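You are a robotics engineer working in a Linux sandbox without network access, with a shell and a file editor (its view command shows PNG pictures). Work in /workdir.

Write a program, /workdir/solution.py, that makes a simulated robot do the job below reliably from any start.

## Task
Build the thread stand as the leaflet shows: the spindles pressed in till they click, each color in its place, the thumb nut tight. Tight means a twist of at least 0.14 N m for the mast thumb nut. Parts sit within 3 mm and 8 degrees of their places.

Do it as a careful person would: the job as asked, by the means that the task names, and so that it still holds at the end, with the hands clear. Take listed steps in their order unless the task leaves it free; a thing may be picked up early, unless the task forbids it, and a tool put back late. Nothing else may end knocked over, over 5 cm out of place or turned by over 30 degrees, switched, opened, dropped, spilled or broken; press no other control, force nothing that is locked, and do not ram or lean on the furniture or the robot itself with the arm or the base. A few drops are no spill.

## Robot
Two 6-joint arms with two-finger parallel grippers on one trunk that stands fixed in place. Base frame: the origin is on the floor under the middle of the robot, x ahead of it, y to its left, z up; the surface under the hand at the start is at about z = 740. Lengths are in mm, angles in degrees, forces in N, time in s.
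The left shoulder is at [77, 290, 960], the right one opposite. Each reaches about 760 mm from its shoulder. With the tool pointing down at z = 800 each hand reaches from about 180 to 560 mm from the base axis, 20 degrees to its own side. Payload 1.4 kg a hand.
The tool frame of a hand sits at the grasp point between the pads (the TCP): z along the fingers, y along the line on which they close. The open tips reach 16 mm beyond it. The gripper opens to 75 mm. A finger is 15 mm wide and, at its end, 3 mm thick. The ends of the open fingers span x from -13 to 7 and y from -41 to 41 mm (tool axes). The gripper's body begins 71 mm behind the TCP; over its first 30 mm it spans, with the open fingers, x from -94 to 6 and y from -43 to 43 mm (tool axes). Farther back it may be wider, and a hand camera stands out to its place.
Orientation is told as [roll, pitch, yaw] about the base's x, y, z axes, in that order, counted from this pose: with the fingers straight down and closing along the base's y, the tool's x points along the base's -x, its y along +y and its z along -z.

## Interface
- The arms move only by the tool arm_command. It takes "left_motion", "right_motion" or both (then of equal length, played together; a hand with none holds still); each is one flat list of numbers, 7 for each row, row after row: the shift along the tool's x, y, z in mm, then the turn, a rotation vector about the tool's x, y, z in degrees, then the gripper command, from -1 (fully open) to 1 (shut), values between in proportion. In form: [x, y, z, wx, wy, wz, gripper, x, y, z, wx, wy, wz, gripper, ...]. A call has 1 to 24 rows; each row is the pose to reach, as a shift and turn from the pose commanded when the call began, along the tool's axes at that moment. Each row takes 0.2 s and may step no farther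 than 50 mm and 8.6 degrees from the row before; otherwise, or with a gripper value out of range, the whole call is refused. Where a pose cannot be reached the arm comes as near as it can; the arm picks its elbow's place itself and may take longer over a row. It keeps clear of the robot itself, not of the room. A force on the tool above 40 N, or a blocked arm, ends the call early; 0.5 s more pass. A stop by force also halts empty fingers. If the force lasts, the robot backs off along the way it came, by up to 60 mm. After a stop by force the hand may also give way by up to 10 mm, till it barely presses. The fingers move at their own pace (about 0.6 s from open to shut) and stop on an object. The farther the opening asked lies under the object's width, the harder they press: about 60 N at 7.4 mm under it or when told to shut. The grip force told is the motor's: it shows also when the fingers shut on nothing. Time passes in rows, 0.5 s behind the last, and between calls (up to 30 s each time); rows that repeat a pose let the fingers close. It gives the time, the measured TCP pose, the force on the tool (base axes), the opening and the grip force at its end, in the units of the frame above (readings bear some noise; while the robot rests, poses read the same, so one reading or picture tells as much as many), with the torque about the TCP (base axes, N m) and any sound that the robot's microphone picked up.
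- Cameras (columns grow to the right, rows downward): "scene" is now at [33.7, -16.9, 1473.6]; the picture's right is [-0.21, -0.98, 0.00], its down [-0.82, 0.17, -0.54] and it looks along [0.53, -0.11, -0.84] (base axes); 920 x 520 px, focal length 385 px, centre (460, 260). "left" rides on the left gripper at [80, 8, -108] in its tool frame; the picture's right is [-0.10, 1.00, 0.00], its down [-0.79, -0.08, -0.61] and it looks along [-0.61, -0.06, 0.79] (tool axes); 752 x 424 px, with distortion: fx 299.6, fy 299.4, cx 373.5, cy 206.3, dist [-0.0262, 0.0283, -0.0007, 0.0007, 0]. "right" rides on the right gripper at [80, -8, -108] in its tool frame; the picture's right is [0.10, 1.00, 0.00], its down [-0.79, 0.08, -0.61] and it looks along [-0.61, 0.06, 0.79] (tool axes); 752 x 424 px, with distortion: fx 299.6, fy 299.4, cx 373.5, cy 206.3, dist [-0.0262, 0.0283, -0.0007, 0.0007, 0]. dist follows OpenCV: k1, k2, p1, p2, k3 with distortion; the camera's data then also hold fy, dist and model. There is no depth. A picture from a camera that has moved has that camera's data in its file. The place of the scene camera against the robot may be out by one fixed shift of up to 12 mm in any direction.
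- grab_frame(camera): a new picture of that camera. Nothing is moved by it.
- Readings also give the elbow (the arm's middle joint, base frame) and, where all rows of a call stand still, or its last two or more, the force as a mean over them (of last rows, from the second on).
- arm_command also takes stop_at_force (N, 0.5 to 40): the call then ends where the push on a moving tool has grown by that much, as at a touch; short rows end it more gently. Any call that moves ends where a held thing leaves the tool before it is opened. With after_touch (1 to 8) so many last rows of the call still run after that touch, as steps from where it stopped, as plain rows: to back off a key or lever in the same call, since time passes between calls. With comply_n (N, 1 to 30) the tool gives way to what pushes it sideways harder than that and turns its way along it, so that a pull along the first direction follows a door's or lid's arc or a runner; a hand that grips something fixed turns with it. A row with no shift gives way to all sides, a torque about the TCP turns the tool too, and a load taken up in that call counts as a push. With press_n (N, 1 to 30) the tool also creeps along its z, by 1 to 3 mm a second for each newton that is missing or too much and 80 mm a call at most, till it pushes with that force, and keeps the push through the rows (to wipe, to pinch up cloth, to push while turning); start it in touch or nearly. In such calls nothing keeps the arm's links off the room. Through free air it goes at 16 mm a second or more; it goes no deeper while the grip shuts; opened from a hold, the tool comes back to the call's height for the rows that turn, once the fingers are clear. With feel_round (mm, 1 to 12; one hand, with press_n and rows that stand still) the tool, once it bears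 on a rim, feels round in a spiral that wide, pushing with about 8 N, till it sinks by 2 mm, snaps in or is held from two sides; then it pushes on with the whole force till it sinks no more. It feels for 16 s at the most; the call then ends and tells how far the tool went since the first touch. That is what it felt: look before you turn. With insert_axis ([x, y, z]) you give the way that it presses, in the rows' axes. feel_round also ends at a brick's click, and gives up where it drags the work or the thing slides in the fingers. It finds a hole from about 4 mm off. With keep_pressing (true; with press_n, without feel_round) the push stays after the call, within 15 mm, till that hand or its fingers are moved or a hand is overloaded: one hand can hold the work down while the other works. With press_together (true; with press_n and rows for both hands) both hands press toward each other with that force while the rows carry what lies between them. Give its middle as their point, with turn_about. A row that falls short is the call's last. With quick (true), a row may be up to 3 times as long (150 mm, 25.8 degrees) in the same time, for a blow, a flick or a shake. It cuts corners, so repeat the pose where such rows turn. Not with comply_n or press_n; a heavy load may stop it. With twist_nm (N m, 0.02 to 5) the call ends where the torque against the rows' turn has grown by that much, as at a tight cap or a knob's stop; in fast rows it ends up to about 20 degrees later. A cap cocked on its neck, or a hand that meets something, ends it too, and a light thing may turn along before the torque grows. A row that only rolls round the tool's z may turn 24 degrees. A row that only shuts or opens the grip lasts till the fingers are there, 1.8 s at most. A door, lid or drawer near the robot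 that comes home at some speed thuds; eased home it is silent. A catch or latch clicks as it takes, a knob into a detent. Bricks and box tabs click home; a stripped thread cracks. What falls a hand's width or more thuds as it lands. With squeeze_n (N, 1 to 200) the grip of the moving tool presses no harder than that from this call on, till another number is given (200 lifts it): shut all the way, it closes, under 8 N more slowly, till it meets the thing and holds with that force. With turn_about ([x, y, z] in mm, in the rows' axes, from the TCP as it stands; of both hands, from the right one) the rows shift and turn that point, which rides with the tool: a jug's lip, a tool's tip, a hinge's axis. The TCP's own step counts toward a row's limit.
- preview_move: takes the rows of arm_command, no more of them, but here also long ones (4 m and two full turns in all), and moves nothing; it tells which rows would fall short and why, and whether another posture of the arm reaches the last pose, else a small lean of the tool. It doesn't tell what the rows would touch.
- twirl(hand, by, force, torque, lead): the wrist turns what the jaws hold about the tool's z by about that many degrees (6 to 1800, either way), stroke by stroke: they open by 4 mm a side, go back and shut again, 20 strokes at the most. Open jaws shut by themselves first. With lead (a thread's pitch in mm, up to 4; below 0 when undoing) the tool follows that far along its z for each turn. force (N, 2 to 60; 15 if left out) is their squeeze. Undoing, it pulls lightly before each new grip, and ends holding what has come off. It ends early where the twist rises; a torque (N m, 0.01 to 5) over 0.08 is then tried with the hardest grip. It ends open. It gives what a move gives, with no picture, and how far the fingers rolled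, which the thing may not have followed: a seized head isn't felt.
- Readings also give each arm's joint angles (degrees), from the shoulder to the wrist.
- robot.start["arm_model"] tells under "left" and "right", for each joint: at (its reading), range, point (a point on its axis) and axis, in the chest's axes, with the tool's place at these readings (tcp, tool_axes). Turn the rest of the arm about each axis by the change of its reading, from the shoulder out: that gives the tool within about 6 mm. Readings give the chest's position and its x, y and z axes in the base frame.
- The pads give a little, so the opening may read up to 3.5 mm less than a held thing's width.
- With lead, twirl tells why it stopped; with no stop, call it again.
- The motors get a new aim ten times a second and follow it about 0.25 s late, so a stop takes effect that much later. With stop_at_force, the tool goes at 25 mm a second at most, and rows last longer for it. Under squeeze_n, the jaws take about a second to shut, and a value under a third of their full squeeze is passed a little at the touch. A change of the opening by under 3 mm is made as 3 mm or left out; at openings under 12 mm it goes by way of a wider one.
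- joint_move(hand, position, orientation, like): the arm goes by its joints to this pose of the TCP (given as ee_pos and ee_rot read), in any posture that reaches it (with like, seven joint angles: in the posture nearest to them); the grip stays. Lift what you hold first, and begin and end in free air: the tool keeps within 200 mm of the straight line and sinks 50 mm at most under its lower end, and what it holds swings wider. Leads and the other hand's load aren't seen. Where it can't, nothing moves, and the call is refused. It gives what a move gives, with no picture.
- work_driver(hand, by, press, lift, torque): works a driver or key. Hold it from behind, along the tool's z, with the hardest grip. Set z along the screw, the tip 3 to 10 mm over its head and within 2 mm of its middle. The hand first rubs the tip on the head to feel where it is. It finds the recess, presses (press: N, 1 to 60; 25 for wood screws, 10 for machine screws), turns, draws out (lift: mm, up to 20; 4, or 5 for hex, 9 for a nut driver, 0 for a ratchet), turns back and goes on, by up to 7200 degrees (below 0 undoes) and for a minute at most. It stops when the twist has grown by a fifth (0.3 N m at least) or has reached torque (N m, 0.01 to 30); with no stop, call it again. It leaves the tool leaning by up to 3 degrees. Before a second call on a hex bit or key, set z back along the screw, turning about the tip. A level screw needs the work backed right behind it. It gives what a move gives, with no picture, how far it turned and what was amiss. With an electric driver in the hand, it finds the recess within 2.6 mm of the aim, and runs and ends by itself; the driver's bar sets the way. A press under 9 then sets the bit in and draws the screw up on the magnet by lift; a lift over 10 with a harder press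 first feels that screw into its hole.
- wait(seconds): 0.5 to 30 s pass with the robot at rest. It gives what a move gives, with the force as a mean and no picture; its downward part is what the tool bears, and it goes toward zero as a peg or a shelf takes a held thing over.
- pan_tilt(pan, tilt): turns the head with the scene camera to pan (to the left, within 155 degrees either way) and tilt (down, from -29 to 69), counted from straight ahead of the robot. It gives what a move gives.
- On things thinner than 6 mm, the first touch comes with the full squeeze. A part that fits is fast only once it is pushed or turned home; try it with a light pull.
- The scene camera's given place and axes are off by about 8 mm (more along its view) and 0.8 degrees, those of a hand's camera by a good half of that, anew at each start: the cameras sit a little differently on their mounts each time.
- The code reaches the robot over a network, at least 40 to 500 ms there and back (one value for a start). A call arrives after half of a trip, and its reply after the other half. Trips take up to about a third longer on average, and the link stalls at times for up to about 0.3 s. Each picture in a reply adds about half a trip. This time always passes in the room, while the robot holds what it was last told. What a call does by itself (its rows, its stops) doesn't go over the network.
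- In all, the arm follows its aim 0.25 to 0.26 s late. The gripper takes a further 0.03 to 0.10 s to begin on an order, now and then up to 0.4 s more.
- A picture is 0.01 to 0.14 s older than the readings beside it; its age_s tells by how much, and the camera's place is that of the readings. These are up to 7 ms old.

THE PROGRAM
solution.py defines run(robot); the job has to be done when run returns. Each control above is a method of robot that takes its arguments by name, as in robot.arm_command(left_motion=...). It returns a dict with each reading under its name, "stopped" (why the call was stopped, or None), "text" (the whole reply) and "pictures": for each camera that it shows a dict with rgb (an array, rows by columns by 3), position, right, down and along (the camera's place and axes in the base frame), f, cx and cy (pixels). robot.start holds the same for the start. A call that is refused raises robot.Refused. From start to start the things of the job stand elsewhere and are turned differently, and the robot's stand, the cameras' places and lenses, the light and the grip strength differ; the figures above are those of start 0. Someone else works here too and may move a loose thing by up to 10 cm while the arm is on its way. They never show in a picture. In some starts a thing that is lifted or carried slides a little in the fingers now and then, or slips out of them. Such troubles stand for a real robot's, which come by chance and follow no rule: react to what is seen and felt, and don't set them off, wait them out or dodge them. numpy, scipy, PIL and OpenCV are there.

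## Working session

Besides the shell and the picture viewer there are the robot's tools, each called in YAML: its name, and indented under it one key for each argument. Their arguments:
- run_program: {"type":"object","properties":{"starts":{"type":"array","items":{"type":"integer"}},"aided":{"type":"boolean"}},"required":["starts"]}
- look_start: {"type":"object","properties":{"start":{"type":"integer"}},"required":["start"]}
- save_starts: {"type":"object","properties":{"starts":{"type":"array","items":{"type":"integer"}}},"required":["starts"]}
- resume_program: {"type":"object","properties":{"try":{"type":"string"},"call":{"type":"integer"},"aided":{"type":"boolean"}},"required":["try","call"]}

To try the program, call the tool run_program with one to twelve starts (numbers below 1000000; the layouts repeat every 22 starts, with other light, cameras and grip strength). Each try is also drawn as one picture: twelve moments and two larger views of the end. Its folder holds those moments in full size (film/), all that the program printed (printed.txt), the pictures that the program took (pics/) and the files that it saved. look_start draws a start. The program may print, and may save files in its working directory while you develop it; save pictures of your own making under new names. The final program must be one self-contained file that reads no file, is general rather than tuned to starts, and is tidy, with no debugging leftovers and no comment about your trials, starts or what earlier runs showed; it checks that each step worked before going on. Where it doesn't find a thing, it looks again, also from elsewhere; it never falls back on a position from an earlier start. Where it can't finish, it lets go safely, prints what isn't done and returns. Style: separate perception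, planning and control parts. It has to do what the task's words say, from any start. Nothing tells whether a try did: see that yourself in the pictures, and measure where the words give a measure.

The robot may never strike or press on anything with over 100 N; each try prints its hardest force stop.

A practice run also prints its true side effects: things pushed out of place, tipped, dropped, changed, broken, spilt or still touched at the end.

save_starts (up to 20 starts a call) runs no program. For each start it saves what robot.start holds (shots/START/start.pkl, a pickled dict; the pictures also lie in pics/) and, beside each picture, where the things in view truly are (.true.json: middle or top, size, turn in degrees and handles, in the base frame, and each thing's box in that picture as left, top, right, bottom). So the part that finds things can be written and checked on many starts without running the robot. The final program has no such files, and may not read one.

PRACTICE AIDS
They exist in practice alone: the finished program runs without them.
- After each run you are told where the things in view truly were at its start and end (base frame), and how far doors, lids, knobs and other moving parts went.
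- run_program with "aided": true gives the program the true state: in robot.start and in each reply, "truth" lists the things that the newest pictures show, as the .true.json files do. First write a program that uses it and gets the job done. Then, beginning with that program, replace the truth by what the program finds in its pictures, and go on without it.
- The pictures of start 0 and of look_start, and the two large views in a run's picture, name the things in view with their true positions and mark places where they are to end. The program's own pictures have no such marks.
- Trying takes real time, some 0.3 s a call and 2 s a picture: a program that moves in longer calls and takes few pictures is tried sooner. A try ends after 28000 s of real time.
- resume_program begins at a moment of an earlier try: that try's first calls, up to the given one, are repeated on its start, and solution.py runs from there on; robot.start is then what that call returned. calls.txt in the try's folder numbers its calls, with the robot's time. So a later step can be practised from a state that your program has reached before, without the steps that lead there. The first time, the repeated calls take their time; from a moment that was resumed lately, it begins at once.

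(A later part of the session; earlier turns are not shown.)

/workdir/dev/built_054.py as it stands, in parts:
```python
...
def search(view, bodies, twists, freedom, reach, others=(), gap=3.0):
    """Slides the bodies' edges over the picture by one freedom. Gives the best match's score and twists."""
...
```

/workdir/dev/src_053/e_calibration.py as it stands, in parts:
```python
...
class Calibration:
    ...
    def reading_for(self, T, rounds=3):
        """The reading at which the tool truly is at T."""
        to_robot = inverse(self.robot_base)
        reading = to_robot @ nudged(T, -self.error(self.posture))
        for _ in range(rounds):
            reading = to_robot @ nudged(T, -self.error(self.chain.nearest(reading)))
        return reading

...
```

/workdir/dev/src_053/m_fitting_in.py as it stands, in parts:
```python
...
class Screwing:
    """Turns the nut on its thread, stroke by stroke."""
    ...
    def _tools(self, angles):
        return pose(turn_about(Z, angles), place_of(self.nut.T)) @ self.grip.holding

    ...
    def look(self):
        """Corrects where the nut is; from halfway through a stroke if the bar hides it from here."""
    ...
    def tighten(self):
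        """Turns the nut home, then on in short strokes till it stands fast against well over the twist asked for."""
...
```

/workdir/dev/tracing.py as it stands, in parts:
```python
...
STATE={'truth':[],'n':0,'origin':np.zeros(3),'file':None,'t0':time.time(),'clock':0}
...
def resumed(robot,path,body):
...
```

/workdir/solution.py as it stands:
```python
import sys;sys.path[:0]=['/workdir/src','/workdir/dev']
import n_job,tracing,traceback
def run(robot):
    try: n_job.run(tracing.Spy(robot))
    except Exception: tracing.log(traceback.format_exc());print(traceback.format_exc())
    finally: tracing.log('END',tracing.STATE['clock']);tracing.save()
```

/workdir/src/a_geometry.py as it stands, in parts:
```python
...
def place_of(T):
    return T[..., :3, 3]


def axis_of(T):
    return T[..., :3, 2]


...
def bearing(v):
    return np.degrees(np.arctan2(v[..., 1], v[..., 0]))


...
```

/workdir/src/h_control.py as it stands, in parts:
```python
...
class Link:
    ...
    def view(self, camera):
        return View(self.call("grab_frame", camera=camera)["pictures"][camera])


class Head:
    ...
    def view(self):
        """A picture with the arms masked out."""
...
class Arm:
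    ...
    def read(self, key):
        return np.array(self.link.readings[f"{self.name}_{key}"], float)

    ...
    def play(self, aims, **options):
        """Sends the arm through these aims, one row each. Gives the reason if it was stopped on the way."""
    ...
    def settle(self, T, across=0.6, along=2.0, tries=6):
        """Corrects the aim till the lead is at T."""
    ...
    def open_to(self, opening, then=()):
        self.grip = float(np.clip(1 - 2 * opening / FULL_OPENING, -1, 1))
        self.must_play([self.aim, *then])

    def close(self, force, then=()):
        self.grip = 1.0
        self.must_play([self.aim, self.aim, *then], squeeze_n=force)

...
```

run_program:
  starts: [132,133,134,135,136,137,138,139,140,141,142,143]

```text
start 132: the program ran to its end; ended at 1802 s after 733 calls; force stops 0; side effects: none; picture: runs/055_start132/film.png
truly, at the start (base frame, mm): cone holder middle [429.0, 156.0, 765.0], turned 86.0 degrees; red thread cone middle [458.0, -424.0, 780.0], turned -68.0 degrees; cone holder middle [594.0, 181.0, 765.0], turned 82.0 degrees; yellow thread cone middle [384.0, -219.0, 769.0], turned 152.0 degrees; cone holder middle [729.0, 49.0, 754.0], turned -88.0 degrees; blue thread cone middle [490.0, -502.0, 769.0], turned -67.0 degrees; square mast middle [638.0, 64.0, 765.0], turned 44.0 degrees; guide bar middle [627.0, -320.0, 763.0], turned -90.0 degrees; wound bobbin middle [628.0, -95.0, 757.0], turned -90.0 degrees; spindle middle [473.0, 132.0, 797.0], turned -90.0 degrees; spindle middle [473.0, 90.0, 797.0], turned -90.0 degrees; spindle middle [473.0, 48.0, 797.0], turned -90.0 degrees; jar sealer middle [365.0, 680.0, 970.0], turned 0.0 degrees; thread stand base middle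 [504.0, -120.0, 771.0], turned -90.0 degrees; jar sealer pump middle [435.0, 700.0, 996.0], slid to -0.0 (shut 0.0, open 40.0); thread stand parts board middle [558.0, -120.0, 753.0], turned -90.0 degrees
truly, at the end (base frame, mm): cone holder middle [479.0, -195.0, 788.0], turned 38.0 degrees; red thread cone middle [478.0, -45.0, 807.0], turned -8.0 degrees; cone holder middle [479.0, -120.0, 788.0], turned 63.0 degrees; yellow thread cone middle [479.0, -121.0, 807.0], turned 162.0 degrees; cone holder middle [479.0, -45.0, 788.0], turned -112.0 degrees; blue thread cone middle [480.0, -194.0, 807.0], turned -27.0 degrees; square mast middle [543.0, -120.0, 866.0], turned -93.0 degrees; guide bar middle [512.0, -121.0, 955.0], turned -89.0 degrees; wound bobbin middle [542.0, -200.0, 779.0], turned -98.0 degrees; spindle middle [479.0, -120.0, 799.0], turned -100.0 degrees; spindle middle [478.0, -195.0, 799.0], turned -132.0 degrees; mast thumb nut middle [543.0, -120.0, 966.0], turned 144.0 degrees; jar sealer head middle [320.0, 671.0, 1027.0], slid to 0.2 (shut 0.0, open 36.0); jar sealer middle [365.0, 680.0, 970.0], turned 0.0 degrees; jar sealer pump middle [435.0, 700.0, 996.0], slid to -0.0 (shut 0.0, open 40.0); canning lid middle [580.0, 580.0, 951.0], turned -10.0 degrees
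truly, parts that move: jar sealer pump slides from 0 (shut) to 40 (open) mm: -0 at the start, -0 to -0 on the way, -0 at the end; jar sealer head slides from 0 (shut) to 36 (open) mm: 0.2 at the start, 0.2 to 0.2 on the way, 0.2 at the end
The thread stand is built.

start 133: the program ran to its end; ended at 1733 s after 811 calls; force stops 0; side effects: none; picture: runs/055_start133/film.png
truly, at the start (base frame, mm): red thread cone middle [450.0, -256.0, 769.0], turned -145.0 degrees; cone holder middle [573.0, 223.0, 765.0], turned 135.0 degrees; yellow thread cone middle [483.0, -364.0, 780.0], turned -15.0 degrees; cone holder middle [695.0, 317.0, 765.0], turned 121.0 degrees; blue thread cone middle [594.0, -220.0, 780.0], turned 43.0 degrees; square mast middle [688.0, 164.0, 765.0], turned 44.0 degrees; guide bar middle [677.0, -220.0, 763.0], turned -90.0 degrees; wound bobbin middle [468.0, -104.0, 751.0], turned -84.0 degrees; spindle middle [523.0, 232.0, 797.0], turned -90.0 degrees; spindle middle [523.0, 190.0, 797.0], turned -90.0 degrees; spindle middle [523.0, 148.0, 797.0], turned -90.0 degrees; mast thumb nut middle [424.0, 102.0, 747.0], turned 159.0 degrees; thread stand base middle [554.0, -20.0, 771.0], turned -90.0 degrees; thread stand parts board middle [608.0, -20.0, 753.0], turned -90.0 degrees
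truly, at the end (base frame, mm): cone holder middle [529.0, 55.0, 788.0], turned -116.0 degrees; red thread cone middle [529.0, 54.0, 807.0], turned -106.0 degrees; cone holder middle [528.0, -95.0, 788.0], turned 103.0 degrees; yellow thread cone middle [529.0, -21.0, 807.0], turned 25.0 degrees; cone holder middle [529.0, -21.0, 788.0], turned 91.0 degrees; blue thread cone middle [527.0, -96.0, 807.0], turned 74.0 degrees; square mast middle [593.0, -20.0, 866.0], turned 0.0 degrees; guide bar middle [562.0, -20.0, 955.0], turned -90.0 degrees; wound bobbin middle [593.0, -100.0, 779.0], turned 25.0 degrees; spindle middle [529.0, 55.0, 799.0], turned -111.0 degrees; spindle middle [529.0, -20.0, 799.0], turned -109.0 degrees; spindle middle [529.0, -95.0, 799.0], turned -121.0 degrees; mast thumb nut middle [592.0, -20.0, 966.0], turned 30.0 degrees; jar sealer middle [415.0, 780.0, 970.0], turned 0.0 degrees
truly, parts that move: jar sealer head slides from 0 (shut) to 36 (open) mm: 0.2 at the start, 0.2 to 0.2 on the way, 0.2 at the end
The thread stand is built.

start 134: the program ran to its end; ended at 1728 s after 750 calls; force stops 0; side effects: none; picture: runs/055_start134/film.png
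truly, at the start (base frame, mm): cone holder middle [472.0, 355.0, 765.0], turned -104.0 degrees; red thread cone middle [484.0, -203.0, 780.0], turned 100.0 degrees; cone holder middle [564.0, 401.0, 762.0], turned 12.0 degrees; yellow thread cone middle [483.0, -283.0, 780.0], turned 136.0 degrees; cone holder middle [702.0, 136.0, 754.0], turned -140.0 degrees; blue thread cone middle [351.0, 112.0, 769.0], turned 130.0 degrees; square mast middle [588.0, 215.0, 765.0], turned 44.0 degrees; guide bar middle [577.0, -170.0, 763.0], turned -90.0 degrees; wound bobbin middle [333.0, -46.0, 746.0], turned 22.0 degrees; spindle middle [423.0, 282.0, 797.0], turned -90.0 degrees; spindle middle [423.0, 240.0, 797.0], turned -90.0 degrees; spindle middle [423.0, 198.0, 797.0], turned -90.0 degrees; mast thumb nut middle [397.0, -180.0, 758.0], turned 94.0 degrees; thread stand base middle [455.0, 30.0, 771.0], turned -90.0 degrees; thread stand parts board middle [508.0, 30.0, 753.0], turned -90.0 degrees
truly, at the end (base frame, mm): cone holder middle [428.0, 31.0, 788.0], turned -143.0 degrees; red thread cone middle [428.0, 104.0, 807.0], turned 140.0 degrees; yellow thread cone middle [427.0, 31.0, 807.0], turned 165.0 degrees; cone holder middle [427.0, -44.0, 788.0], turned -161.0 degrees; blue thread cone middle [427.0, -43.0, 807.0], turned 120.0 degrees; square mast middle [491.0, 31.0, 866.0], turned -2.0 degrees; guide bar middle [461.0, 29.0, 955.0], turned -88.0 degrees; wound bobbin middle [491.0, -49.0, 779.0], turned -15.0 degrees; spindle middle [428.0, 106.0, 799.0], turned -120.0 degrees; spindle middle [427.0, 31.0, 799.0], turned -122.0 degrees; spindle middle [427.0, -44.0, 799.0], turned -120.0 degrees; mast thumb nut middle [491.0, 31.0, 966.0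], turned 9.0 degrees; canning lid middle [530.0, 730.0, 951.0], turned -10.0 degrees; jar sealer middle [315.0, 830.0, 970.0], turned 0.0 degrees; new plum jam jar middle [530.0, 730.0, 896.0], turned -10.0 degrees
truly, parts that move: jar sealer head slides from 0 (shut) to 36 (open) mm: 0.2 at the start, 0.2 to 0.2 on the way, 0.2 at the end
The thread stand is built.

start 135: the program ran to its end; ended at 1807 s after 733 calls; force stops 0; side effects: none; picture: runs/055_start135/film.png
truly, at the start (base frame, mm): cone holder middle [574.0, 167.0, 765.0], turned -166.0 degrees; red thread cone middle [412.0, -530.0, 759.0], turned -19.0 degrees; cone holder middle [700.0, 81.0, 761.0], turned 17.0 degrees; yellow thread cone middle [404.0, -294.0, 774.0], turned -128.0 degrees; cone holder middle [430.0, 168.0, 765.0], turned 176.0 degrees; blue thread cone middle [620.0, -172.0, 780.0], turned -37.0 degrees; square mast middle [638.0, 64.0, 765.0], turned 46.0 degrees; guide bar middle [627.0, -320.0, 763.0], turned -90.0 degrees; wound bobbin middle [371.0, -134.0, 746.0], turned -37.0 degrees; spindle middle [473.0, 132.0, 797.0], turned -90.0 degrees; spindle middle [473.0, 90.0, 797.0], turned -90.0 degrees; spindle middle [473.0, 48.0, 797.0], turned -90.0 degrees; mast thumb nut middle [551.0, -337.0, 758.0], turned -89.0 degrees; jar sealer middle [365.0, 680.0, 970.0], turned 0.0 degrees; jar sealer pump middle [435.0, 700.0, 996.0], slid to -0.0 (shut 0.0, open 40.0); thread stand base middle [504.0, -120.0, 771.0], turned -90.0 degrees
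truly, at the end (base frame, mm): cone holder middle [478.0, -195.0, 788.0], turned 174.0 degrees; red thread cone middle [480.0, -44.0, 807.0], turned 64.0 degrees; cone holder middle [479.0, -44.0, 788.0], turned -17.0 degrees; yellow thread cone middle [479.0, -118.0, 807.0], turned -124.0 degrees; cone holder middle [479.0, -119.0, 788.0], turned 117.0 degrees; blue thread cone middle [478.0, -196.0, 807.0], turned -57.0 degrees; square mast middle [542.0, -120.0, 866.0], turned -93.0 degrees; guide bar middle [512.0, -121.0, 955.0], turned -89.0 degrees; wound bobbin middle [542.0, -200.0, 779.0], turned -50.0 degrees; spindle middle [479.0, -45.0, 799.0], turned -120.0 degrees; spindle middle [478.0, -120.0, 799.0], turned -99.0 degrees; spindle middle [478.0, -195.0, 799.0], turned -122.0 degrees; mast thumb nut middle [542.0, -120.0, 966.0], turned 179.0 degrees; jar sealer middle [365.0, 680.0, 970.0], turned 0.0 degrees; jar sealer pump middle [435.0, 700.0, 996.0], slid to -0.0 (shut 0.0, open 40.0); canning lid middle [580.0, 580.0, 951.0], turned -10.0 degrees
truly, parts that move: jar sealer pump slides from 0 (shut) to 40 (open) mm: -0 at the start, -0 to -0 on the way, -0 at the end; jar sealer head slides from 0 (shut) to 36 (open) mm: 0.2 at the start, 0.2 to 0.2 on the way, 0.2 at the end
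The thread stand is built.

start 136: the program ran to its end; ended at 1852 s after 790 calls; force stops 0; side effects: none; picture: runs/055_start136/film.png
truly, at the start (base frame, mm): cone holder middle [413.0, 189.0, 761.0], turned 109.0 degrees; red thread cone middle [377.0, -208.0, 769.0], turned 121.0 degrees; cone holder middle [566.0, 208.0, 765.0], turned -52.0 degrees; yellow thread cone middle [491.0, -327.0, 780.0], turned -2.0 degrees; cone holder middle [523.0, 39.0, 765.0], turned 88.0 degrees; blue thread cone middle [378.0, -430.0, 759.0], turned -80.0 degrees; square mast middle [638.0, 64.0, 765.0], turned 44.0 degrees; guide bar middle [627.0, -320.0, 763.0], turned -90.0 degrees; wound bobbin middle [546.0, -365.0, 757.0], turned -66.0 degrees; spindle middle [473.0, 132.0, 797.0], turned -90.0 degrees; spindle middle [473.0, 90.0, 797.0], turned -90.0 degrees; spindle middle [473.0, 48.0, 797.0], turned -90.0 degrees; mast thumb nut middle [419.0, -296.0, 753.0], turned 167.0 degrees; thread stand base middle [504.0, -120.0, 771.0], turned -90.0 degrees; thread stand parts board middle [558.0, -120.0, 753.0], turned -90.0 degrees
truly, at the end (base frame, mm): cone holder middle [478.0, -120.0, 788.0], turned 87.0 degrees; red thread cone middle [478.0, -46.0, 807.0], turned 141.0 degrees; cone holder middle [477.0, -45.0, 788.0], turned -91.0 degrees; yellow thread cone middle [478.0, -119.0, 807.0], turned 21.0 degrees; cone holder middle [478.0, -195.0, 788.0], turned 70.0 degrees; blue thread cone middle [478.0, -196.0, 807.0], turned 52.0 degrees; square mast middle [542.0, -120.0, 866.0], turned -89.0 degrees; guide bar middle [512.0, -120.0, 955.0], turned -89.0 degrees; wound bobbin middle [542.0, -200.0, 779.0],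 turned -44.0 degrees; spindle middle [478.0, -120.0, 799.0], turned -90.0 degrees; spindle middle [478.0, -195.0, 799.0], turned -119.0 degrees; mast thumb nut middle [542.0, -120.0, 966.0], turned 87.0 degrees; jar sealer head middle [320.0, 671.0, 1027.0], slid to 0.2 (shut 0.0, open 36.0); jar sealer middle [365.0, 680.0, 970.0], turned 0.0 degrees; canning lid middle [580.0, 580.0, 951.0], turned -10.0 degrees; new plum jam jar middle [580.0, 580.0, 896.0], turned -10.0 degrees
truly, parts that move: jar sealer head slides from 0 (shut) to 36 (open) mm: 0.2 at the start, 0.2 to 0.2 on the way, 0.2 at the end; jar sealer pump slides from 0 (shut) to 40 (open) mm: -0 at the start, -0 to -0 on the way, -0 at the end
The thread stand is built.

start 137: the program ran to its end; ended at 1613 s after 733 calls; force stops 0; side effects: none; picture: runs/055_start137/film.png
truly, at the start (base frame, mm): cone holder middle [395.0, 267.0, 765.0], turned 85.0 degrees; red thread cone middle [397.0, -463.0, 769.0], turned 117.0 degrees; cone holder middle [478.0, 317.0, 754.0], turned 92.0 degrees; yellow thread cone middle [353.0, -311.0, 769.0], turned -42.0 degrees; cone holder middle [653.0, 155.0, 761.0], turned 56.0 degrees; blue thread cone middle [343.0, -237.0, 769.0], turned 29.0 degrees; square mast middle [588.0, 115.0, 765.0], turned 45.0 degrees; guide bar middle [577.0, -270.0, 763.0], turned -90.0 degrees; wound bobbin middle [331.0, -75.0, 746.0], turned -14.0 degrees; spindle middle [423.0, 182.0, 797.0], turned -90.0 degrees; spindle middle [423.0, 140.0, 797.0], turned -90.0 degrees; spindle middle [423.0, 98.0, 797.0], turned -90.0 degrees; mast thumb nut middle [413.0, -227.0, 758.0], turned -5.0 degrees; jar sealer middle [315.0, 730.0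, 970.0], turned 0.0 degrees; canning lid middle [530.0, 630.0, 951.0], turned -10.0 degrees; new plum jam jar middle [530.0, 630.0, 896.0], turned -10.0 degrees
truly, at the end (base frame, mm): cone holder middle [426.0, -69.0, 788.0], turned 15.0 degrees; red thread cone middle [428.0, 4.0, 807.0], turned -164.0 degrees; cone holder middle [428.0, 5.0, 788.0], turned 50.0 degrees; yellow thread cone middle [426.0, -70.0, 807.0], turned -102.0 degrees; cone holder middle [426.0, -144.0, 788.0], turned 24.0 degrees; blue thread cone middle [426.0, -145.0, 807.0], turned 39.0 degrees; square mast middle [491.0, -70.0, 866.0], turned -90.0 degrees; guide bar middle [461.0, -70.0, 955.0], turned -89.0 degrees; wound bobbin middle [490.0, -150.0, 779.0], turned -45.0 degrees; spindle middle [428.0, 6.0, 799.0], turned -130.0 degrees; spindle middle [427.0, -69.0, 799.0], turned -99.0 degrees; spindle middle [426.0, -144.0, 799.0], turned -130.0 degrees; mast thumb nut middle [491.0, -70.0, 966.0], turned -80.0 degrees; jar sealer middle [315.0, 730.0, 970.0], turned 0.0 degrees; canning lid middle [530.0, 630.0, 951.0], turned -10.0 degrees; new plum jam jar middle [530.0, 630.0, 896.0], turned -10.0 degrees
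truly, parts that move: jar sealer head slides from 0 (shut) to 36 (open) mm: 0.2 at the start, 0.2 to 0.2 on the way, 0.2 at the end; jar sealer pump slides from 0 (shut) to 40 (open) mm: -0 at the start, -0 to -0 on the way, -0 at the end
Trouble: the yellow cone isn't where it was.
The thread stand is built.

start 138: the program ran to its end; ended at 1850 s after 822 calls; force stops 0; side effects: none; picture: runs/055_start138/film.png
truly, at the start (base frame, mm): cone holder middle [530.0, 333.0, 754.0], turned -59.0 degrees; red thread cone middle [446.0, -230.0, 780.0], turned -99.0 degrees; cone holder middle [730.0, 30.0, 754.0], turned -30.0 degrees; yellow thread cone middle [384.0, -305.0, 759.0], turned -84.0 degrees; cone holder middle [727.0, 119.0, 754.0], turned 147.0 degrees; blue thread cone middle [524.0, -479.0, 759.0], turned 19.0 degrees; square mast middle [638.0, 114.0, 765.0], turned 44.0 degrees; guide bar middle [627.0, -270.0, 763.0], turned -90.0 degrees; wound bobbin middle [543.0, -216.0, 757.0], turned 169.0 degrees; spindle middle [473.0, 182.0, 797.0], turned -90.0 degrees; spindle middle [473.0, 140.0, 797.0], turned -90.0 degrees; spindle middle [473.0, 98.0, 797.0], turned -90.0 degrees; mast thumb nut middle [403.0, -78.0, 747.0], turned 16.0 degrees; jar sealer head middle [320.0, 721.0, 1027.0], slid to 0.2 (shut 0.0, open 36.0); jar sealer middle [365.0, 730.0, 970.0], turned 0.0 degrees; jar sealer pump middle [435.0, 750.0, 996.0], slid to -0.0 (shut 0.0, open 40.0)
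truly, at the end (base frame, mm): cone holder middle [478.0, -70.0, 788.0], turned -90.0 degrees; red thread cone middle [478.0, 5.0, 807.0], turned -69.0 degrees; cone holder middle [478.0, 6.0, 788.0], turned -47.0 degrees; yellow thread cone middle [477.0, -71.0, 807.0], turned 55.0 degrees; cone holder middle [477.0, -145.0, 788.0], turned 137.0 degrees; blue thread cone middle [476.0, -145.0, 807.0], turned 25.0 degrees; square mast middle [542.0, -70.0, 866.0], turned -93.0 degrees; guide bar middle [511.0, -71.0, 955.0], turned -88.0 degrees; wound bobbin middle [541.0, -150.0, 779.0], turned 178.0 degrees; spindle middle [478.0, -70.0, 799.0], turned -111.0 degrees; spindle middle [477.0, -145.0, 799.0], turned -128.0 degrees; mast thumb nut middle [542.0, -70.0, 966.0], turned -103.0 degrees; jar sealer head middle [320.0, 721.0, 1027.0], slid to 0.2 (shut 0.0, open 36.0); jar sealer middle [365.0, 730.0, 970.0], turned 0.0 degrees; canning lid middle [580.0, 630.0, 951.0], turned -10.0 degrees; new plum jam jar middle [580.0, 630.0, 896.0], turned -10.0 degrees
truly, parts that move: jar sealer head slides from 0 (shut) to 36 (open) mm: 0.2 at the start, 0.2 to 0.2 on the way, 0.2 at the end; jar sealer pump slides from 0 (shut) to 40 (open) mm: -0 at the start, -0 to -0 on the way, -0 at the end
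The thread stand is built.

start 139: the program ran to its end; ended at 2373 s after 1072 calls; force stops 0; side effects: none; picture: runs/055_start139/film.png
truly, at the start (base frame, mm): cone holder middle [496.0, 313.0, 754.0], turned -161.0 degrees; red thread cone middle [581.0, -415.0, 780.0], turned -107.0 degrees; cone holder middle [416.0, 241.0, 761.0], turned 175.0 degrees; yellow thread cone middle [466.0, -218.0, 780.0], turned -86.0 degrees; cone holder middle [590.0, 177.0, 765.0], turned -169.0 degrees; blue thread cone middle [381.0, -207.0, 769.0], turned 165.0 degrees; square mast middle [638.0, 114.0, 765.0], turned 44.0 degrees; guide bar middle [627.0, -270.0, 763.0], turned -90.0 degrees; wound bobbin middle [407.0, 3.0, 746.0], turned -12.0 degrees; spindle middle [473.0, 182.0, 797.0], turned -90.0 degrees; spindle middle [473.0, 140.0, 797.0], turned -90.0 degrees; spindle middle [473.0, 98.0, 797.0], turned -90.0 degrees; mast thumb nut middle [436.0, -340.0, 758.0], turned 118.0 degrees; thread stand base middle [504.0, -70.0, 771.0], turned -90.0 degrees; thread stand parts board middle [558.0, -70.0, 753.0], turned -90.0 degrees
truly, at the end (base frame, mm): cone holder middle [478.0, 5.0, 788.0], turned 158.0 degrees; red thread cone middle [477.0, 5.0, 807.0], turned -57.0 degrees; cone holder middle [477.0, -70.0, 788.0], turned -158.0 degrees; yellow thread cone middle [476.0, -70.0, 807.0], turned -67.0 degrees; cone holder middle [477.0, -144.0, 788.0], turned 148.0 degrees; blue thread cone middle [476.0, -144.0, 807.0], turned 165.0 degrees; square mast middle [542.0, -70.0, 866.0], turned 91.0 degrees; guide bar middle [511.0, -68.0, 955.0], turned -94.0 degrees; wound bobbin middle [541.0, -150.0, 779.0],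 turned -31.0 degrees; spindle middle [478.0, 5.0, 799.0], turned -120.0 degrees; spindle middle [478.0, -70.0, 799.0], turned -111.0 degrees; spindle middle [477.0, -145.0, 799.0], turned -123.0 degrees; mast thumb nut middle [542.0, -70.0, 966.0], turned 75.0 degrees; jar sealer head middle [320.0, 721.0, 1027.0], slid to 0.2 (shut 0.0, open 36.0); jar sealer middle [365.0, 730.0, 970.0], turned 0.0 degrees; canning lid middle [580.0, 630.0, 951.0], turned -10.0 degrees
truly, parts that move: jar sealer head slides from 0 (shut) to 36 (open) mm: 0.2 at the start, 0.2 to 0.2 on the way, 0.2 at the end; jar sealer pump slides from 0 (shut) to 40 (open) mm: -0 at the start, -0 to -0 on the way, -0 at the end
Trouble: the mast slipped out of the left hand.
Trouble: the mast slipped out of the right hand.
Trouble: the thumb nut slipped out of the right hand.
The thread stand is built.

start 140: the program ran to its end; ended at 1631 s after 686 calls; force stops 0; side effects: none; picture: runs/055_start140/film.png
truly, at the start (base frame, mm): cone holder middle [524.0, 312.0, 765.0], turned 129.0 degrees; red thread cone middle [444.0, -243.0, 780.0], turned -19.0 degrees; cone holder middle [516.0, 230.0, 765.0], turned -84.0 degrees; yellow thread cone middle [598.0, -253.0, 780.0], turned 37.0 degrees; cone holder middle [567.0, 416.0, 765.0], turned -47.0 degrees; blue thread cone middle [447.0, -315.0, 769.0], turned 99.0 degrees; square mast middle [588.0, 265.0, 765.0], turned 46.0 degrees; guide bar middle [577.0, -120.0, 763.0], turned -90.0 degrees; wound bobbin middle [603.0, -5.0, 757.0], turned -20.0 degrees; spindle middle [423.0, 332.0, 797.0], turned -90.0 degrees; spindle middle [423.0, 290.0, 797.0], turned -90.0 degrees; spindle middle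 [423.0, 248.0, 797.0], turned -90.0 degrees; mast thumb nut middle [394.0, -164.0, 758.0], turned -23.0 degrees; thread stand base middle [454.0, 80.0, 771.0], turned -90.0 degrees; thread stand parts board middle [508.0, 80.0, 753.0], turned -90.0 degrees
truly, at the end (base frame, mm): cone holder middle [427.0, 81.0, 788.0], turned 98.0 degrees; red thread cone middle [428.0, 154.0, 807.0], turned 20.0 degrees; cone holder middle [426.0, 6.0, 788.0], turned -114.0 degrees; yellow thread cone middle [428.0, 80.0, 807.0], turned 56.0 degrees; cone holder middle [428.0, 155.0, 788.0], turned -78.0 degrees; blue thread cone middle [425.0, 6.0, 807.0], turned 148.0 degrees; square mast middle [491.0, 80.0, 866.0], turned -3.0 degrees; guide bar middle [460.0, 81.0, 955.0], turned -91.0 degrees; wound bobbin middle [490.0, 0.0, 779.0], turned 9.0 degrees; spindle middle [428.0, 156.0, 799.0], turned -110.0 degrees; spindle middle [427.0, 81.0, 799.0], turned -109.0 degrees; spindle middle [426.0, 6.0, 799.0], turned -129.0 degrees; mast thumb nut middle [491.0, 80.0, 966.0], turned -106.0 degrees
truly, parts that move: jar sealer head slides from 0 (shut) to 36 (open) mm: 0.2 at the start, 0.2 to 0.2 on the way, 0.2 at the end
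The thread stand is built.

start 141: the program ran to its end; ended at 2012 s after 870 calls; force stops 0; side effects: none; picture: runs/055_start141/film.png
truly, at the start (base frame, mm): cone holder middle [566.0, 226.0, 765.0], turned -45.0 degrees; red thread cone middle [393.0, -367.0, 769.0], turned 127.0 degrees; cone holder middle [549.0, 43.0, 765.0], turned 100.0 degrees; yellow thread cone middle [377.0, -481.0, 759.0], turned 114.0 degrees; cone holder middle [455.0, 221.0, 765.0], turned -40.0 degrees; blue thread cone middle [372.0, -271.0, 759.0], turned 91.0 degrees; square mast middle [638.0, 64.0, 765.0], turned 45.0 degrees; guide bar middle [627.0, -320.0, 763.0], turned -90.0 degrees; wound bobbin middle [627.0, -80.0, 757.0], turned -7.0 degrees; spindle middle [473.0, 132.0, 797.0], turned -90.0 degrees; spindle middle [473.0, 90.0, 797.0], turned -90.0 degrees; spindle middle [473.0, 48.0, 797.0], turned -90.0 degrees; mast thumb nut middle [628.0, -165.0, 758.0], turned -90.0 degrees; thread stand base middle [504.0, -120.0, 771.0], turned -90.0 degrees; thread stand parts board middle [558.0, -120.0, 753.0], turned -90.0 degrees
truly, at the end (base frame, mm): cone holder middle [478.0, -45.0, 788.0], turned -83.0 degrees; red thread cone middle [479.0, -46.0, 807.0], turned 177.0 degrees; cone holder middle [478.0, -195.0, 788.0], turned 81.0 degrees; yellow thread cone middle [478.0, -121.0, 807.0], turned -25.0 degrees; cone holder middle [478.0, -120.0, 788.0], turned -112.0 degrees; blue thread cone middle [479.0, -195.0, 807.0], turned -65.0 degrees; square mast middle [542.0, -120.0, 866.0], turned 1.0 degrees; guide bar middle [511.0, -120.0, 955.0], turned -90.0 degrees; wound bobbin middle [542.0, -200.0, 779.0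], turned -18.0 degrees; spindle middle [478.0, -45.0, 799.0], turned -121.0 degrees; spindle middle [478.0, -120.0, 799.0], turned -99.0 degrees; spindle middle [478.0, -195.0, 799.0], turned -122.0 degrees; mast thumb nut middle [542.0, -120.0, 966.0], turned 135.0 degrees; jar sealer head middle [320.0, 671.0, 1027.0], slid to 0.2 (shut 0.0, open 36.0); jar sealer middle [365.0, 680.0, 970.0], turned 0.0 degrees; jar sealer pump middle [435.0, 700.0, 996.0], slid to -0.0 (shut 0.0, open 40.0)
truly, parts that move: jar sealer head slides from 0 (shut) to 36 (open) mm: 0.2 at the start, 0.2 to 0.2 on the way, 0.2 at the end; jar sealer pump slides from 0 (shut) to 40 (open) mm: -0 at the start, -0 to -0 on the way, -0 at the end
The thread stand is built.

start 142: the program ran to its end; ended at 1702 s after 744 calls; force stops 0; side effects: none; picture: runs/055_start142/film.png
truly, at the start (base frame, mm): cone holder middle [637.0, 333.0, 765.0], turned -169.0 degrees; red thread cone middle [499.0, -212.0, 780.0], turned -126.0 degrees; cone holder middle [492.0, 296.0, 765.0], turned 168.0 degrees; yellow thread cone middle [509.0, -437.0, 759.0], turned -2.0 degrees; cone holder middle [403.0, 292.0, 754.0], turned 158.0 degrees; blue thread cone middle [619.0, -345.0, 780.0], turned 5.0 degrees; square mast middle [638.0, 165.0, 765.0], turned 46.0 degrees; guide bar middle [627.0, -220.0, 763.0], turned -90.0 degrees; wound bobbin middle [381.0, -22.0, 746.0], turned -94.0 degrees; spindle middle [473.0, 232.0, 797.0], turned -90.0 degrees; spindle middle [473.0, 190.0, 797.0], turned -90.0 degrees; spindle middle [473.0, 148.0, 797.0], turned -90.0 degrees; mast thumb nut middle [532.0, -275.0, 758.0], turned 98.0 degrees; jar sealer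 middle [365.0, 780.0, 970.0], turned 0.0 degrees; canning lid middle [580.0, 680.0, 951.0], turned -10.0 degrees; new plum jam jar middle [580.0, 680.0, 896.0], turned -10.0 degrees
truly, at the end (base frame, mm): cone holder middle [479.0, 56.0, 788.0], turned 150.0 degrees; red thread cone middle [479.0, 55.0, 807.0], turned -86.0 degrees; cone holder middle [478.0, -20.0, 788.0], turned 135.0 degrees; yellow thread cone middle [479.0, -20.0, 807.0], turned 154.0 degrees; cone holder middle [478.0, -94.0, 788.0], turned 117.0 degrees; blue thread cone middle [478.0, -94.0, 807.0], turned 35.0 degrees; square mast middle [542.0, -20.0, 866.0], turned -1.0 degrees; guide bar middle [512.0, -21.0, 955.0], turned -88.0 degrees; wound bobbin middle [542.0, -99.0, 779.0], turned -126.0 degrees; spindle middle [479.0, 56.0, 799.0], turned -120.0 degrees; spindle middle [478.0, -19.0, 799.0], turned -112.0 degrees; spindle middle [478.0, -94.0, 799.0], turned -121.0 degrees; mast thumb nut middle [542.0, -20.0, 966.0], turned 20.0 degrees; jar sealer middle [365.0, 780.0, 970.0], turned 0.0 degrees; canning lid middle [580.0, 680.0, 951.0], turned -10.0 degrees
truly, parts that move: jar sealer head slides from 0 (shut) to 36 (open) mm: 0.2 at the start, 0.2 to 0.2 on the way, 0.2 at the end; jar sealer pump slides from 0 (shut) to 40 (open) mm: -0 at the start, -0 to -0 on the way, -0 at the end
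The thread stand is built.

start 143: the program ran to its end; ended at 1661 s after 708 calls; force stops 0; side effects: none; picture: runs/055_start143/film.png
truly, at the start (base frame, mm): cone holder middle [566.0, 268.0, 765.0], turned 33.0 degrees; red thread cone middle [570.0, -309.0, 780.0], turned 59.0 degrees; cone holder middle [417.0, 263.0, 762.0], turned -17.0 degrees; yellow thread cone middle [507.0, -376.0, 769.0], turned -5.0 degrees; cone holder middle [473.0, 386.0, 765.0], turned 144.0 degrees; blue thread cone middle [474.0, -234.0, 780.0], turned 144.0 degrees; square mast middle [638.0, 214.0, 765.0], turned 44.0 degrees; guide bar middle [627.0, -170.0, 763.0], turned -90.0 degrees; wound bobbin middle [628.0, 55.0, 757.0], turned -90.0 degrees; spindle middle [473.0, 282.0, 797.0], turned -90.0 degrees; spindle middle [473.0, 240.0, 797.0], turned -90.0 degrees; spindle middle [473.0, 198.0, 797.0], turned -90.0 degrees; mast thumb nut middle [396.0, -28.0, 747.0], turned 95.0 degrees; jar sealer middle [365.0, 830.0, 970.0], turned 0.0 degrees; jar sealer pump middle [435.0, 850.0, 996.0], slid to -0.0 (shut 0.0, open 40.0); canning lid middle [580.0, 730.0, 951.0], turned -10.0 degrees
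truly, at the end (base frame, mm): cone holder middle [479.0, 29.0, 788.0], turned 3.0 degrees; red thread cone middle [479.0, 103.0, 807.0], turned 109.0 degrees; cone holder middle [479.0, -45.0, 788.0], turned -43.0 degrees; yellow thread cone middle [478.0, 29.0, 807.0], turned 35.0 degrees; blue thread cone middle [479.0, -45.0, 807.0], turned 175.0 degrees; square mast middle [543.0, 30.0, 866.0], turned -3.0 degrees; guide bar middle [512.0, 30.0, 955.0], turned -90.0 degrees; wound bobbin middle [543.0, -50.0, 779.0], turned -101.0 degrees; spindle middle [479.0, 105.0, 799.0], turned -119.0 degrees; spindle middle [479.0, 30.0, 799.0], turned -109.0 degrees; spindle middle [479.0, -45.0, 799.0], turned -121.0 degrees; mast thumb nut middle [543.0, 30.0, 966.0], turned -24.0 degrees; jar sealer middle [365.0, 830.0, 970.0], turned 0.0 degrees
truly, parts that move: jar sealer pump slides from 0 (shut) to 40 (open) mm: -0 at the start, -0 to -0 on the way, -0 at the end; jar sealer head slides from 0 (shut) to 36 (open) mm: 0.2 at the start, 0.2 to 0.2 on the way, 0.2 at the end
The thread stand is built.
```

```bash
cd /workdir && cp dev/built_054.py solution.py; for d in runs/053_start* runs/055_start*; do echo -n "$(basename $d): "; awk '/STEP run down/{f=1} f&&/ stroke/' $d/log.txt | python3 -c "
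import sys,re
for l in sys.stdin:
    m=re.search(r'stroke (\d+) (\w+) turned (\S+) dz (\S+) M \[(.*)\]',l); print(f'{m[1]}{m[2][0]}{m[3]}/{float(m[5].split()[2]):.2f}',end=' ')
print()"; done; grep -n "def stroke\|\"stroke\"\|'stroke'" -A8 dev/tracing.py | head -30; grep -l crack runs/05*/log.txt
```

```text
053_start110: 20F-110/0.04 20F-111/0.06 20T-56/0.00 32T-13/0.08 32T-1/0.11 
053_start111: 20F-111/0.03 20F-111/0.03 20T-38/0.00 32F-25/0.05 32F-25/0.06 32F-24/0.05 38F-24/0.03 38F-24/0.04 44F-24/0.20 44F-24/0.19 50T-1/0.11 
053_start112: 20F-110/0.06 20F-111/0.05 20T-59/0.00 32F-24/0.16 32T-2/0.11 
053_start113: 20T-54/0.00 32T-11/0.01 32T-2/0.07 
053_start114: 20T-51/0.02 32F-24/0.04 32F-24/0.01 32F-24/0.04 38F-24/0.04 38F-24/0.07 44F-24/0.02 44F-24/0.04 50F-24/0.05 50F-24/0.16 60T-10/0.07 
053_start115: 20F-110/0.04 20T-55/-0.02 32F-24/0.32 32T-2/0.14 
053_start116: 20T-71/0.01 32F-23/0.34 32T-2/0.07 
053_start117: 20F-111/0.08 20F-110/0.04 20F-110/0.03 20T-46/-0.04 32F-24/0.15 32T-1/0.11 
053_start118: 20F-111/0.03 20F-110/0.01 20F-111/0.06 20T-60/-0.02 32F-24/0.32 32T-3/0.08 
053_start119: 20F-111/0.05 20T-49/0.02 32F-23/0.32 32T-21/0.17 32T-2/0.15 
053_start120: 20F-110/0.04 20F-110/0.05 20F-111/0.04 20T-60/0.04 32F-23/0.18 32T-2/0.07 
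053_start121: 20F-111/0.08 20F-111/0.07 20F-111/0.02 20F-111/0.04 20T-57/0.02 32F-23/0.34 32F-23/0.44 32T-4/0.12 
055_start132: 20F-111/0.03 20F-111/0.05 20T-58/-0.02 32F-24/0.25 32T-2/0.06 
055_start133: 20T-6/-0.01 32F-24/0.25 32T-2/0.11 
055_start134: 20F-110/0.06 20F-111/0.06 20T-45/0.02 32F-23/0.36 32T-3/0.13 
055_start135: 20F-111/0.03 20F-111/0.04 20T-57/0.02 32F-23/0.32 32F-24/0.26 32T-2/0.13 
055_start136: 20F-110/0.05 20F-110/0.00 20T-60/0.01 32T-10/0.10 
055_start137: 20F-110/0.07 20T-47/0.01 32T-13/0.09 32T-2/0.08 
055_start138: 20F-111/0.01 20T-58/0.02 32F-23/0.38 32T-3/0.13 
055_start139: 20T-24/0.04 32F-24/0.03 32F-24/-0.01 32F-24/0.05 38F-24/0.08 38F-24/0.08 44T-22/0.12 44F-23/0.27 50T-2/0.06 
055_start140: 20F-111/0.02 20F-111/0.00 20T-50/0.01 32T-20/0.06 32T-1/0.09 
055_start141: 20F-110/0.15 20T-7/0.00 32T-15/0.05 32F-23/0.35 32T-4/0.13 
055_start142: 20F-111/0.07 20T-71/0.00 32F-23/0.27 32T-2/0.10 
055_start143: 20F-111/0.02 20F-111/0.02 20F-111/0.03 20T-57/-0.03 32T-15/0.07 32T-3/0.06 
77:    elif what=='stroke': s=a[0];log('  stroke',*a[1:],'turned %.0f'%(bearing(axis_of(s.arm.tool))-s.first),'dz %.1f'%(s.arm.tool-s._tools(s.first))[2,3],'M',s.arm.read('ft_torque'),'w',s.arm.opening)
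78-    elif what=='step': log('STEP',a[1],'clock',STATE['clock'],'real %.0f'%(time.time()-STATE['t0']),'cpu %.0f'%time.process_time());checkpoint(a[0],STATE['n']);save()
79-    elif what=='mishap': log('MISHAP',a[1] if type(a[1]).__name__=='Mishap' else 'Error '+repr(a[1]),'@',' < '.join(f.name for f in traceback.extract_tb(a[1].__traceback__)[:0:-1]));checkpoint(a[0],STATE['n']);save()
80-    else: log(' ',*a)
81-class Spy:
82-    KNOWN=('left','right','chest','head','clock','text','truth','pictures','arm_model','taken')
83-    def __init__(s,robot):
84-        s.robot=robot;s.start=robot.start;s.Refused=robot.Refused;STATE['truth']=robot.start.get('truth') or [];s.prev={};s.orient()
85-    def orient(s):
```

```bash
cd /workdir && ls runs/055_start136 | tr '\n' ' '; awk '/STEP run down/{f=1} f' runs/055_start136/log.txt | cut -c1-160 | head -30; sed -n 81,140p dev/tracing.py
```

```text
calls.txt cp_119.pkl cp_158.pkl cp_213.pkl cp_256.pkl cp_296.pkl cp_333.pkl cp_372.pkl cp_418.pkl cp_454.pkl cp_494.pkl cp_52.pkl cp_561.pkl cp_631.pkl cp_671.pkl cp_742.pkl film film.png log.txt pics printed.txt shots.pkl solution.py #742 STEP run down clock 1719.0 real 2858 cpu 204
#746   stroke 20 False turned -110 dz -0.5 M [0.07 0.04 0.05] w 27.0
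#748    look 158 r sup 0.59/111 0.49/41 0.26/10 0.67/81 0.58/219 0.64/91 ign 9 tw [-0.1 -0.2 -0.2 -0.   0.   0. ]
#748   gap 0.70 skew -0.9 
#749   stroke 20 False turned -110 dz -0.8 M [0.02 0.02 0.  ] w 26.6
#751    look 159 r sup 0.54/114 0.46/41 0.27/9 0.64/81 0.58/217 0.51/83 ign 9 tw [ 0.2  0.   0.2  0.  -0.  -0. ]
#751   gap 0.24 skew -1.0 
#754   ! arm_command stopped in row 15 (right hand): the torque grew by the amount asked; the commanded pose is now the measured one
#755   stroke 20 True turned -60 dz -2.4 M [0.01 0.04 0.01] w 27.0
#757    look 160 r sup 0.57/112 0.51/43 0.32/8 0.68/79 0.55/218 0.54/82 ign 9 tw [ 0.1 -0.1 -0.  -0.  -0.  -0. ]
#757   gap 0.13 skew -0.6 
#759   ! arm_command stopped in row 13 (right hand): the torque grew by the amount asked; the commanded pose is now the measured one
#760   stroke 32 True turned -10 dz -0.8 M [-0.01  0.09  0.1 ] w 26.2
#762    look 161 r sup 0.59/112 0.46/39 0.29/8 0.68/79 0.55/213 0.59/79 ign 9 tw [ 0.2  0.1  0.3  0.  -0.   0. ]
#762   gap 0.31 skew -1.7 
#767    look 162 r sup 0.70/82 0.76/81 0.71/206 0.56/53 ign 11 tw [-0.  -0.4 -0.4 -0.1  0.1 -0. ]
#769    look 163 r sup 0.68/89 0.76/89 0.69/195 0.53/50 ign 11 tw [ 0.1 -0.1  0.3  0.   0.  -0. ]
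#775    look 164 r sup 0.69/84 0.76/81 0.70/209 0.56/58 ign 11 tw [ 0. -0. -0. -0.  0.  0.]
#775   bar 0.779660908618217
#775    lookout l cost 1.4 az -55 tilt 60 [-32.  92. 137.] legs 1
#778    look 165 l sup 0.65/111 0.67/81 0.75/107 0.31/10 0.27/6 0.43/8 0.48/29 0.45/17 0.67/130 0.66/102 0.56/68 0.56/80 0.24/9 ign 3 tw [ 0.6  0.4 -1.3 -0.1 -0
#778   shown [('bobbin', np.float64(0.0)), ('mast', np.float64(0.76)), ('spindle', np.float64(0.34)), ('spindle', np.float64(0.35)), ('spindle', np.float64(0.45
#780    lookout r cost 0.6 az 17 tilt 60 [-56. -51. 142.] legs 3
#784    look 166 r sup 0.69/233 0.71/96 0.76/102 0.23/10 0.22/10 0.21/8 0.56/53 0.09/1 0.65/137 0.74/127 0.75/122 0.47/51 0.36/11 ign 6 tw [-0.3 -0.3 -0.4  0.  
#784   shown [('bobbin', np.float64(0.0)), ('mast', np.float64(0.76)), ('spindle', np.float64(0.0)), ('spindle', np.float64(0.0)), ('spindle', np.float64(0.0)),
#785    lookout l cost 0.4 az -55 tilt 45 [-19.  73. 255.] legs 1
#788    look 167 l sup 0.70/130 0.55/40 0.64/35 0.77/88 0.20/6 0.26/4 0.73/75 0.59/173 0.61/52 ign 7 tw [ 0.9  0.4 -0.4  0.1 -0.   0.1]
#788   shown [('bobbin', np.float64(0.71)), ('mast', np.float64(0.77)), ('spindle', np.float64(0.0)), ('spindle', np.float64(0.0)), ('spindle', np.float64(0.0))
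#790 END 1852.4
class Spy:
    KNOWN=('left','right','chest','head','clock','text','truth','pictures','arm_model','taken')
    def __init__(s,robot):
        s.robot=robot;s.start=robot.start;s.Refused=robot.Refused;STATE['truth']=robot.start.get('truth') or [];s.prev={};s.orient()
    def orient(s):
        for t in STATE['truth']:
            if t['name']=='square mast' and not STATE['origin'].any(): b=t['centre'];STATE['origin']=np.array([b[0]-133.5,round((b[1]-185)/10)*10,751.])
    def __getattr__(s,name):
        def call(**k):
            try: r=getattr(s.robot,name)(**k)
            finally: STATE['n']+=1
            STATE['truth']=r.get('truth') or STATE['truth'];STATE['clock']=r.get('clock',STATE['clock']);s.orient()
            if name!='grab_frame':
                extra=[l for l in r['text'].split('\n') if l and (not l.startswith(s.KNOWN) or l.startswith(('left hand','right hand')))]
                if extra: log('  !',name,*[e[:260] for e in extra])
            return r
        return call
def resumed(robot,path,body):
    import n_job
    job=restore(robot,path)
    for p in job.world.parts:
        for k,v in dict(backdrop=None,lost_at=np.zeros(3),dead_ends=[]).items():
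            if not hasattr(p,k): setattr(p,k,v)
    for a in job.world.arms:
        a.update()
        if not hasattr(a,'snags'): a.snags=[]
    try: body(job,job.world)
    except Exception: log(traceback.format_exc());print(traceback.format_exc())
    finally: log('END',STATE['clock']);save()
def cont(job,w,upto=None):
    "continues the job from a checkpoint"
    from n_job import BOBBIN,MAST,SPINDLE,HOLDER,CONE,BAR,NUT,Place,at,BOBBIN_SEAT,MAST_SEAT,SPINDLE_SEATS,COLLAR,FLANGE,MAST_SHOULDER,BAR_THICKNESS,THREAD_START,unseen_parts,Mishap
    import n_job;job.to_do+=['x']*9
    def fit(kind,places,colours=None):
        done=[p for p in w.seated if p.kind is kind];n=len(done)
        r=done+job.fit(kind,places[n:],colours and colours[n:])
        if kind.name==upto: raise StopIteration
        return r
    try:
        fit(BOBBIN,[Place(BOBBIN_SEAT)]);mast,=fit(MAST,[Place(MAST_SEAT)]);sp=fit(SPINDLE,[Place(s) for s in SPINDLE_SEATS])
        hs=fit(HOLDER,[Place(at(0,0,COLLAR),s) for s in sp]);fit(CONE,[Place(at(0,0,FLANGE),h) for h in hs],[p.colour for p in w.parts if p.kind is CONE])
        bar,=fit(BAR,[Place(at(0,0,MAST_SHOULDER),mast)]);nut,=(p for p in w.parts if p.kind is NUT)
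        job.persist(job.fasten,nut,Place(at(0,0,BAR_THICKNESS+THREAD_START),bar));abs(w.skew_of(bar)-.5)>2.5 and job.persist(n_job.centre_bar,w,bar,min(w.skew_of(bar)+5,.5));print('unseen',job.persist(unseen_parts,w))
    except StopIteration: pass
    job.finish()
```

```bash
cd /workdir && cat > dev/torque_test.py <<'E'
import tracing, numpy as np
from n_job import *
def angles(arm):
    arm.link.view('scene')
    t={e['name']:e for e in tracing.STATE['truth']}
    return [[v for k,v in t[n].items() if 'turn' in k or 'yaw' in k] if n in t else None for n in ('mast thumb nut','square mast')]
def body(job,w):
    nut,=(p for p in w.parts if p.kind is NUT)
    s=Screwing(w,nut); arm=s.arm
    stroke=s.stroke
    def logged(*a):
        r=stroke(*a); print('stroke',a,round(float(r),1),angles(arm)); return r
    s.stroke=logged
    s.angle=s.first
    s.tighten()
    arm.settle(s._tools(s.first),across=1.5,along=1.5,tries=3)
    arm.close(55)
    for a in range(0,31,2):
        arm.play(arm.calibration.reading_for(s._tools(np.array([s.first-a]*3))))
        M=arm.read('ft_torque')[2]+np.cross(place_of(arm.tool)-place_of(nut.T),arm.read('ft_force'))[2]/1000
        print('aim',a,'hand %.1f'%(s.first-bearing(axis_of(arm.tool))),'M %.2f'%M,angles(arm),arm.link.heard)
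        if M>0.5: break
E
cat > solution.py <<'E'
import sys;sys.path[:0]=['/workdir/src','/workdir/dev']
import tracing,torque_test
def run(robot): tracing.resumed(robot,'/workdir/runs/055_start136/cp_742.pkl',torque_test.body)
E
```

```text
(no output)
```

resume_program:
  try: "055_start136"
  call: 742
  aided: true

```text
start 136: the program ran to its end; ended at 1826 s after 65 calls; force stops 0; side effects: wj mast nut is still touched; picture: runs/056_start136/film.png
truly, at the start (base frame, mm): cone holder middle [413.0, 189.0, 761.0], turned 109.0 degrees; red thread cone middle [377.0, -208.0, 769.0], turned 121.0 degrees; cone holder middle [566.0, 208.0, 765.0], turned -52.0 degrees; yellow thread cone middle [491.0, -327.0, 780.0], turned -2.0 degrees; cone holder middle [523.0, 39.0, 765.0], turned 88.0 degrees; blue thread cone middle [378.0, -430.0, 759.0], turned -80.0 degrees; square mast middle [638.0, 64.0, 765.0], turned 44.0 degrees; guide bar middle [627.0, -320.0, 763.0], turned -90.0 degrees; wound bobbin middle [546.0, -365.0, 757.0], turned -66.0 degrees; spindle middle [473.0, 132.0, 797.0], turned -90.0 degrees; spindle middle [473.0, 90.0, 797.0], turned -90.0 degrees; spindle middle [473.0, 48.0, 797.0], turned -90.0 degrees; mast thumb nut middle [419.0, -296.0, 753.0], turned 167.0 degrees; thread stand base middle [504.0, -120.0, 771.0], turned -90.0 degrees; thread stand parts board middle [558.0, -120.0, 753.0], turned -90.0 degrees
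truly, at the end (base frame, mm): cone holder middle [478.0, -120.0, 788.0], turned 87.0 degrees; red thread cone middle [478.0, -46.0, 807.0], turned 141.0 degrees; cone holder middle [477.0, -45.0, 788.0], turned -91.0 degrees; yellow thread cone middle [478.0, -119.0, 807.0], turned 21.0 degrees; cone holder middle [478.0, -195.0, 788.0], turned 70.0 degrees; blue thread cone middle [478.0, -196.0, 807.0], turned 52.0 degrees; square mast middle [542.0, -120.0, 866.0], turned -94.0 degrees; guide bar middle [511.0, -118.0, 955.0], turned -93.0 degrees; wound bobbin middle [542.0, -200.0, 779.0], turned -44.0 degrees; spindle middle [478.0, -45.0, 799.0], turned -122.0 degrees; spindle middle [478.0, -120.0, 799.0], turned -90.0 degrees; spindle middle [478.0, -195.0, 799.0], turned -119.0 degrees; mast thumb nut middle [542.0, -119.0, 966.0], turned 63.0 degrees; thread stand base middle [504.0, -120.0, 771.0], turned -90.0 degrees; thread stand parts board middle [558.0, -120.0, 753.0], turned -90.0 degrees; jar sealer head middle [320.0, 671.0, 1027.0], slid to 0.2 (shut 0.0, open 36.0)
truly, parts that move: jar sealer head slides from 0 (shut) to 36 (open) mm: 0.2 at the start, 0.2 to 0.2 on the way, 0.2 at the end
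stroke (20, 0.11, 120) inf [[-98.0], [-92.0]]
stroke (20, 0.11, 120) inf [[153.0], [-92.0]]
stroke (20, 0.11, 120) inf [[80.0], [-91.0]]
stroke (20, 0.11, 120) 19.2 [[83.0], [-89.0]]
stroke (32, 0.2, 25) 17.7 [[77.0], [-92.0]]
stroke (32, 0.2, 25) 1.1 [[77.0], [-92.0]]
aim 0 hand 0.5 M -0.00 [[77.0], [-93.0]] []
aim 2 hand 1.4 M 0.14 [[76.0], [-93.0]] []
aim 4 hand 3.0 M 0.33 [[74.0], [-94.0]] []
aim 6 hand 5.3 M 0.35 [[72.0], [-94.0]] []
aim 8 hand 7.2 M 0.36 [[71.0], [-94.0]] []
aim 10 hand 9.0 M 0.34 [[69.0], [-94.0]] []
aim 12 hand 11.0 M 0.41 [[67.0], [-94.0]] []
aim 14 hand 12.9 M 0.47 [[66.0], [-94.0]] []
aim 16 hand 14.8 M 0.41 [[65.0], [-94.0]] []
aim 18 hand 16.6 M 0.39 [[64.0], [-94.0]] []
aim 20 hand 18.6 M 0.34 [[64.0], [-94.0]] []
aim 22 hand 20.8 M 0.29 [[64.0], [-94.0]] []
aim 24 hand 23.3 M 0.26 [[63.0], [-94.0]] []
aim 26 hand 25.1 M 0.22 [[63.0], [-94.0]] []
aim 28 hand 26.9 M 0.17 [[63.0], [-93.0]] []
aim 30 hand 28.9 M 0.27 [[63.0], [-94.0]] []
```

```bash
cd /workdir && cat >> dev/torque_test.py <<'E'
def curve(job,w):
    nut,=(p for p in w.parts if p.kind is NUT)
    s=Screwing(w,nut); arm=s.arm
    s.angle=s.first
    for span in (120,120,35): s.stroke(20,SNUG,span); s.look()
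    for k in range(4):
        arm.settle(s._tools(s.first),across=1.5,along=1.5,tries=3)
        arm.close(60); out=[]
        for a in range(0,28,3):
            arm.play(arm.calibration.reading_for(s._tools(np.array([s.first-a]*3))))
            M=arm.read('ft_torque')[2]+np.cross(place_of(arm.tool)-place_of(nut.T),arm.read('ft_force'))[2]/1000
            n,m=angles(arm); out.append('%s:%.2f'%(n and m and int(n[0]-m[0]),M))
        print(*out,arm.link.heard)
        arm.open_to(s.OPENING,arm.calibration.reading_for(s._tools(s.first-np.arange(27,-1,-3))))
        s.look()
E
cat > solution.py <<'E'
import sys;sys.path[:0]=['/workdir/src','/workdir/dev']
import tracing,torque_test
def run(robot): tracing.resumed(robot,'/workdir/runs/055_start136/cp_742.pkl',torque_test.curve)
E
```

```text
(no output)
```

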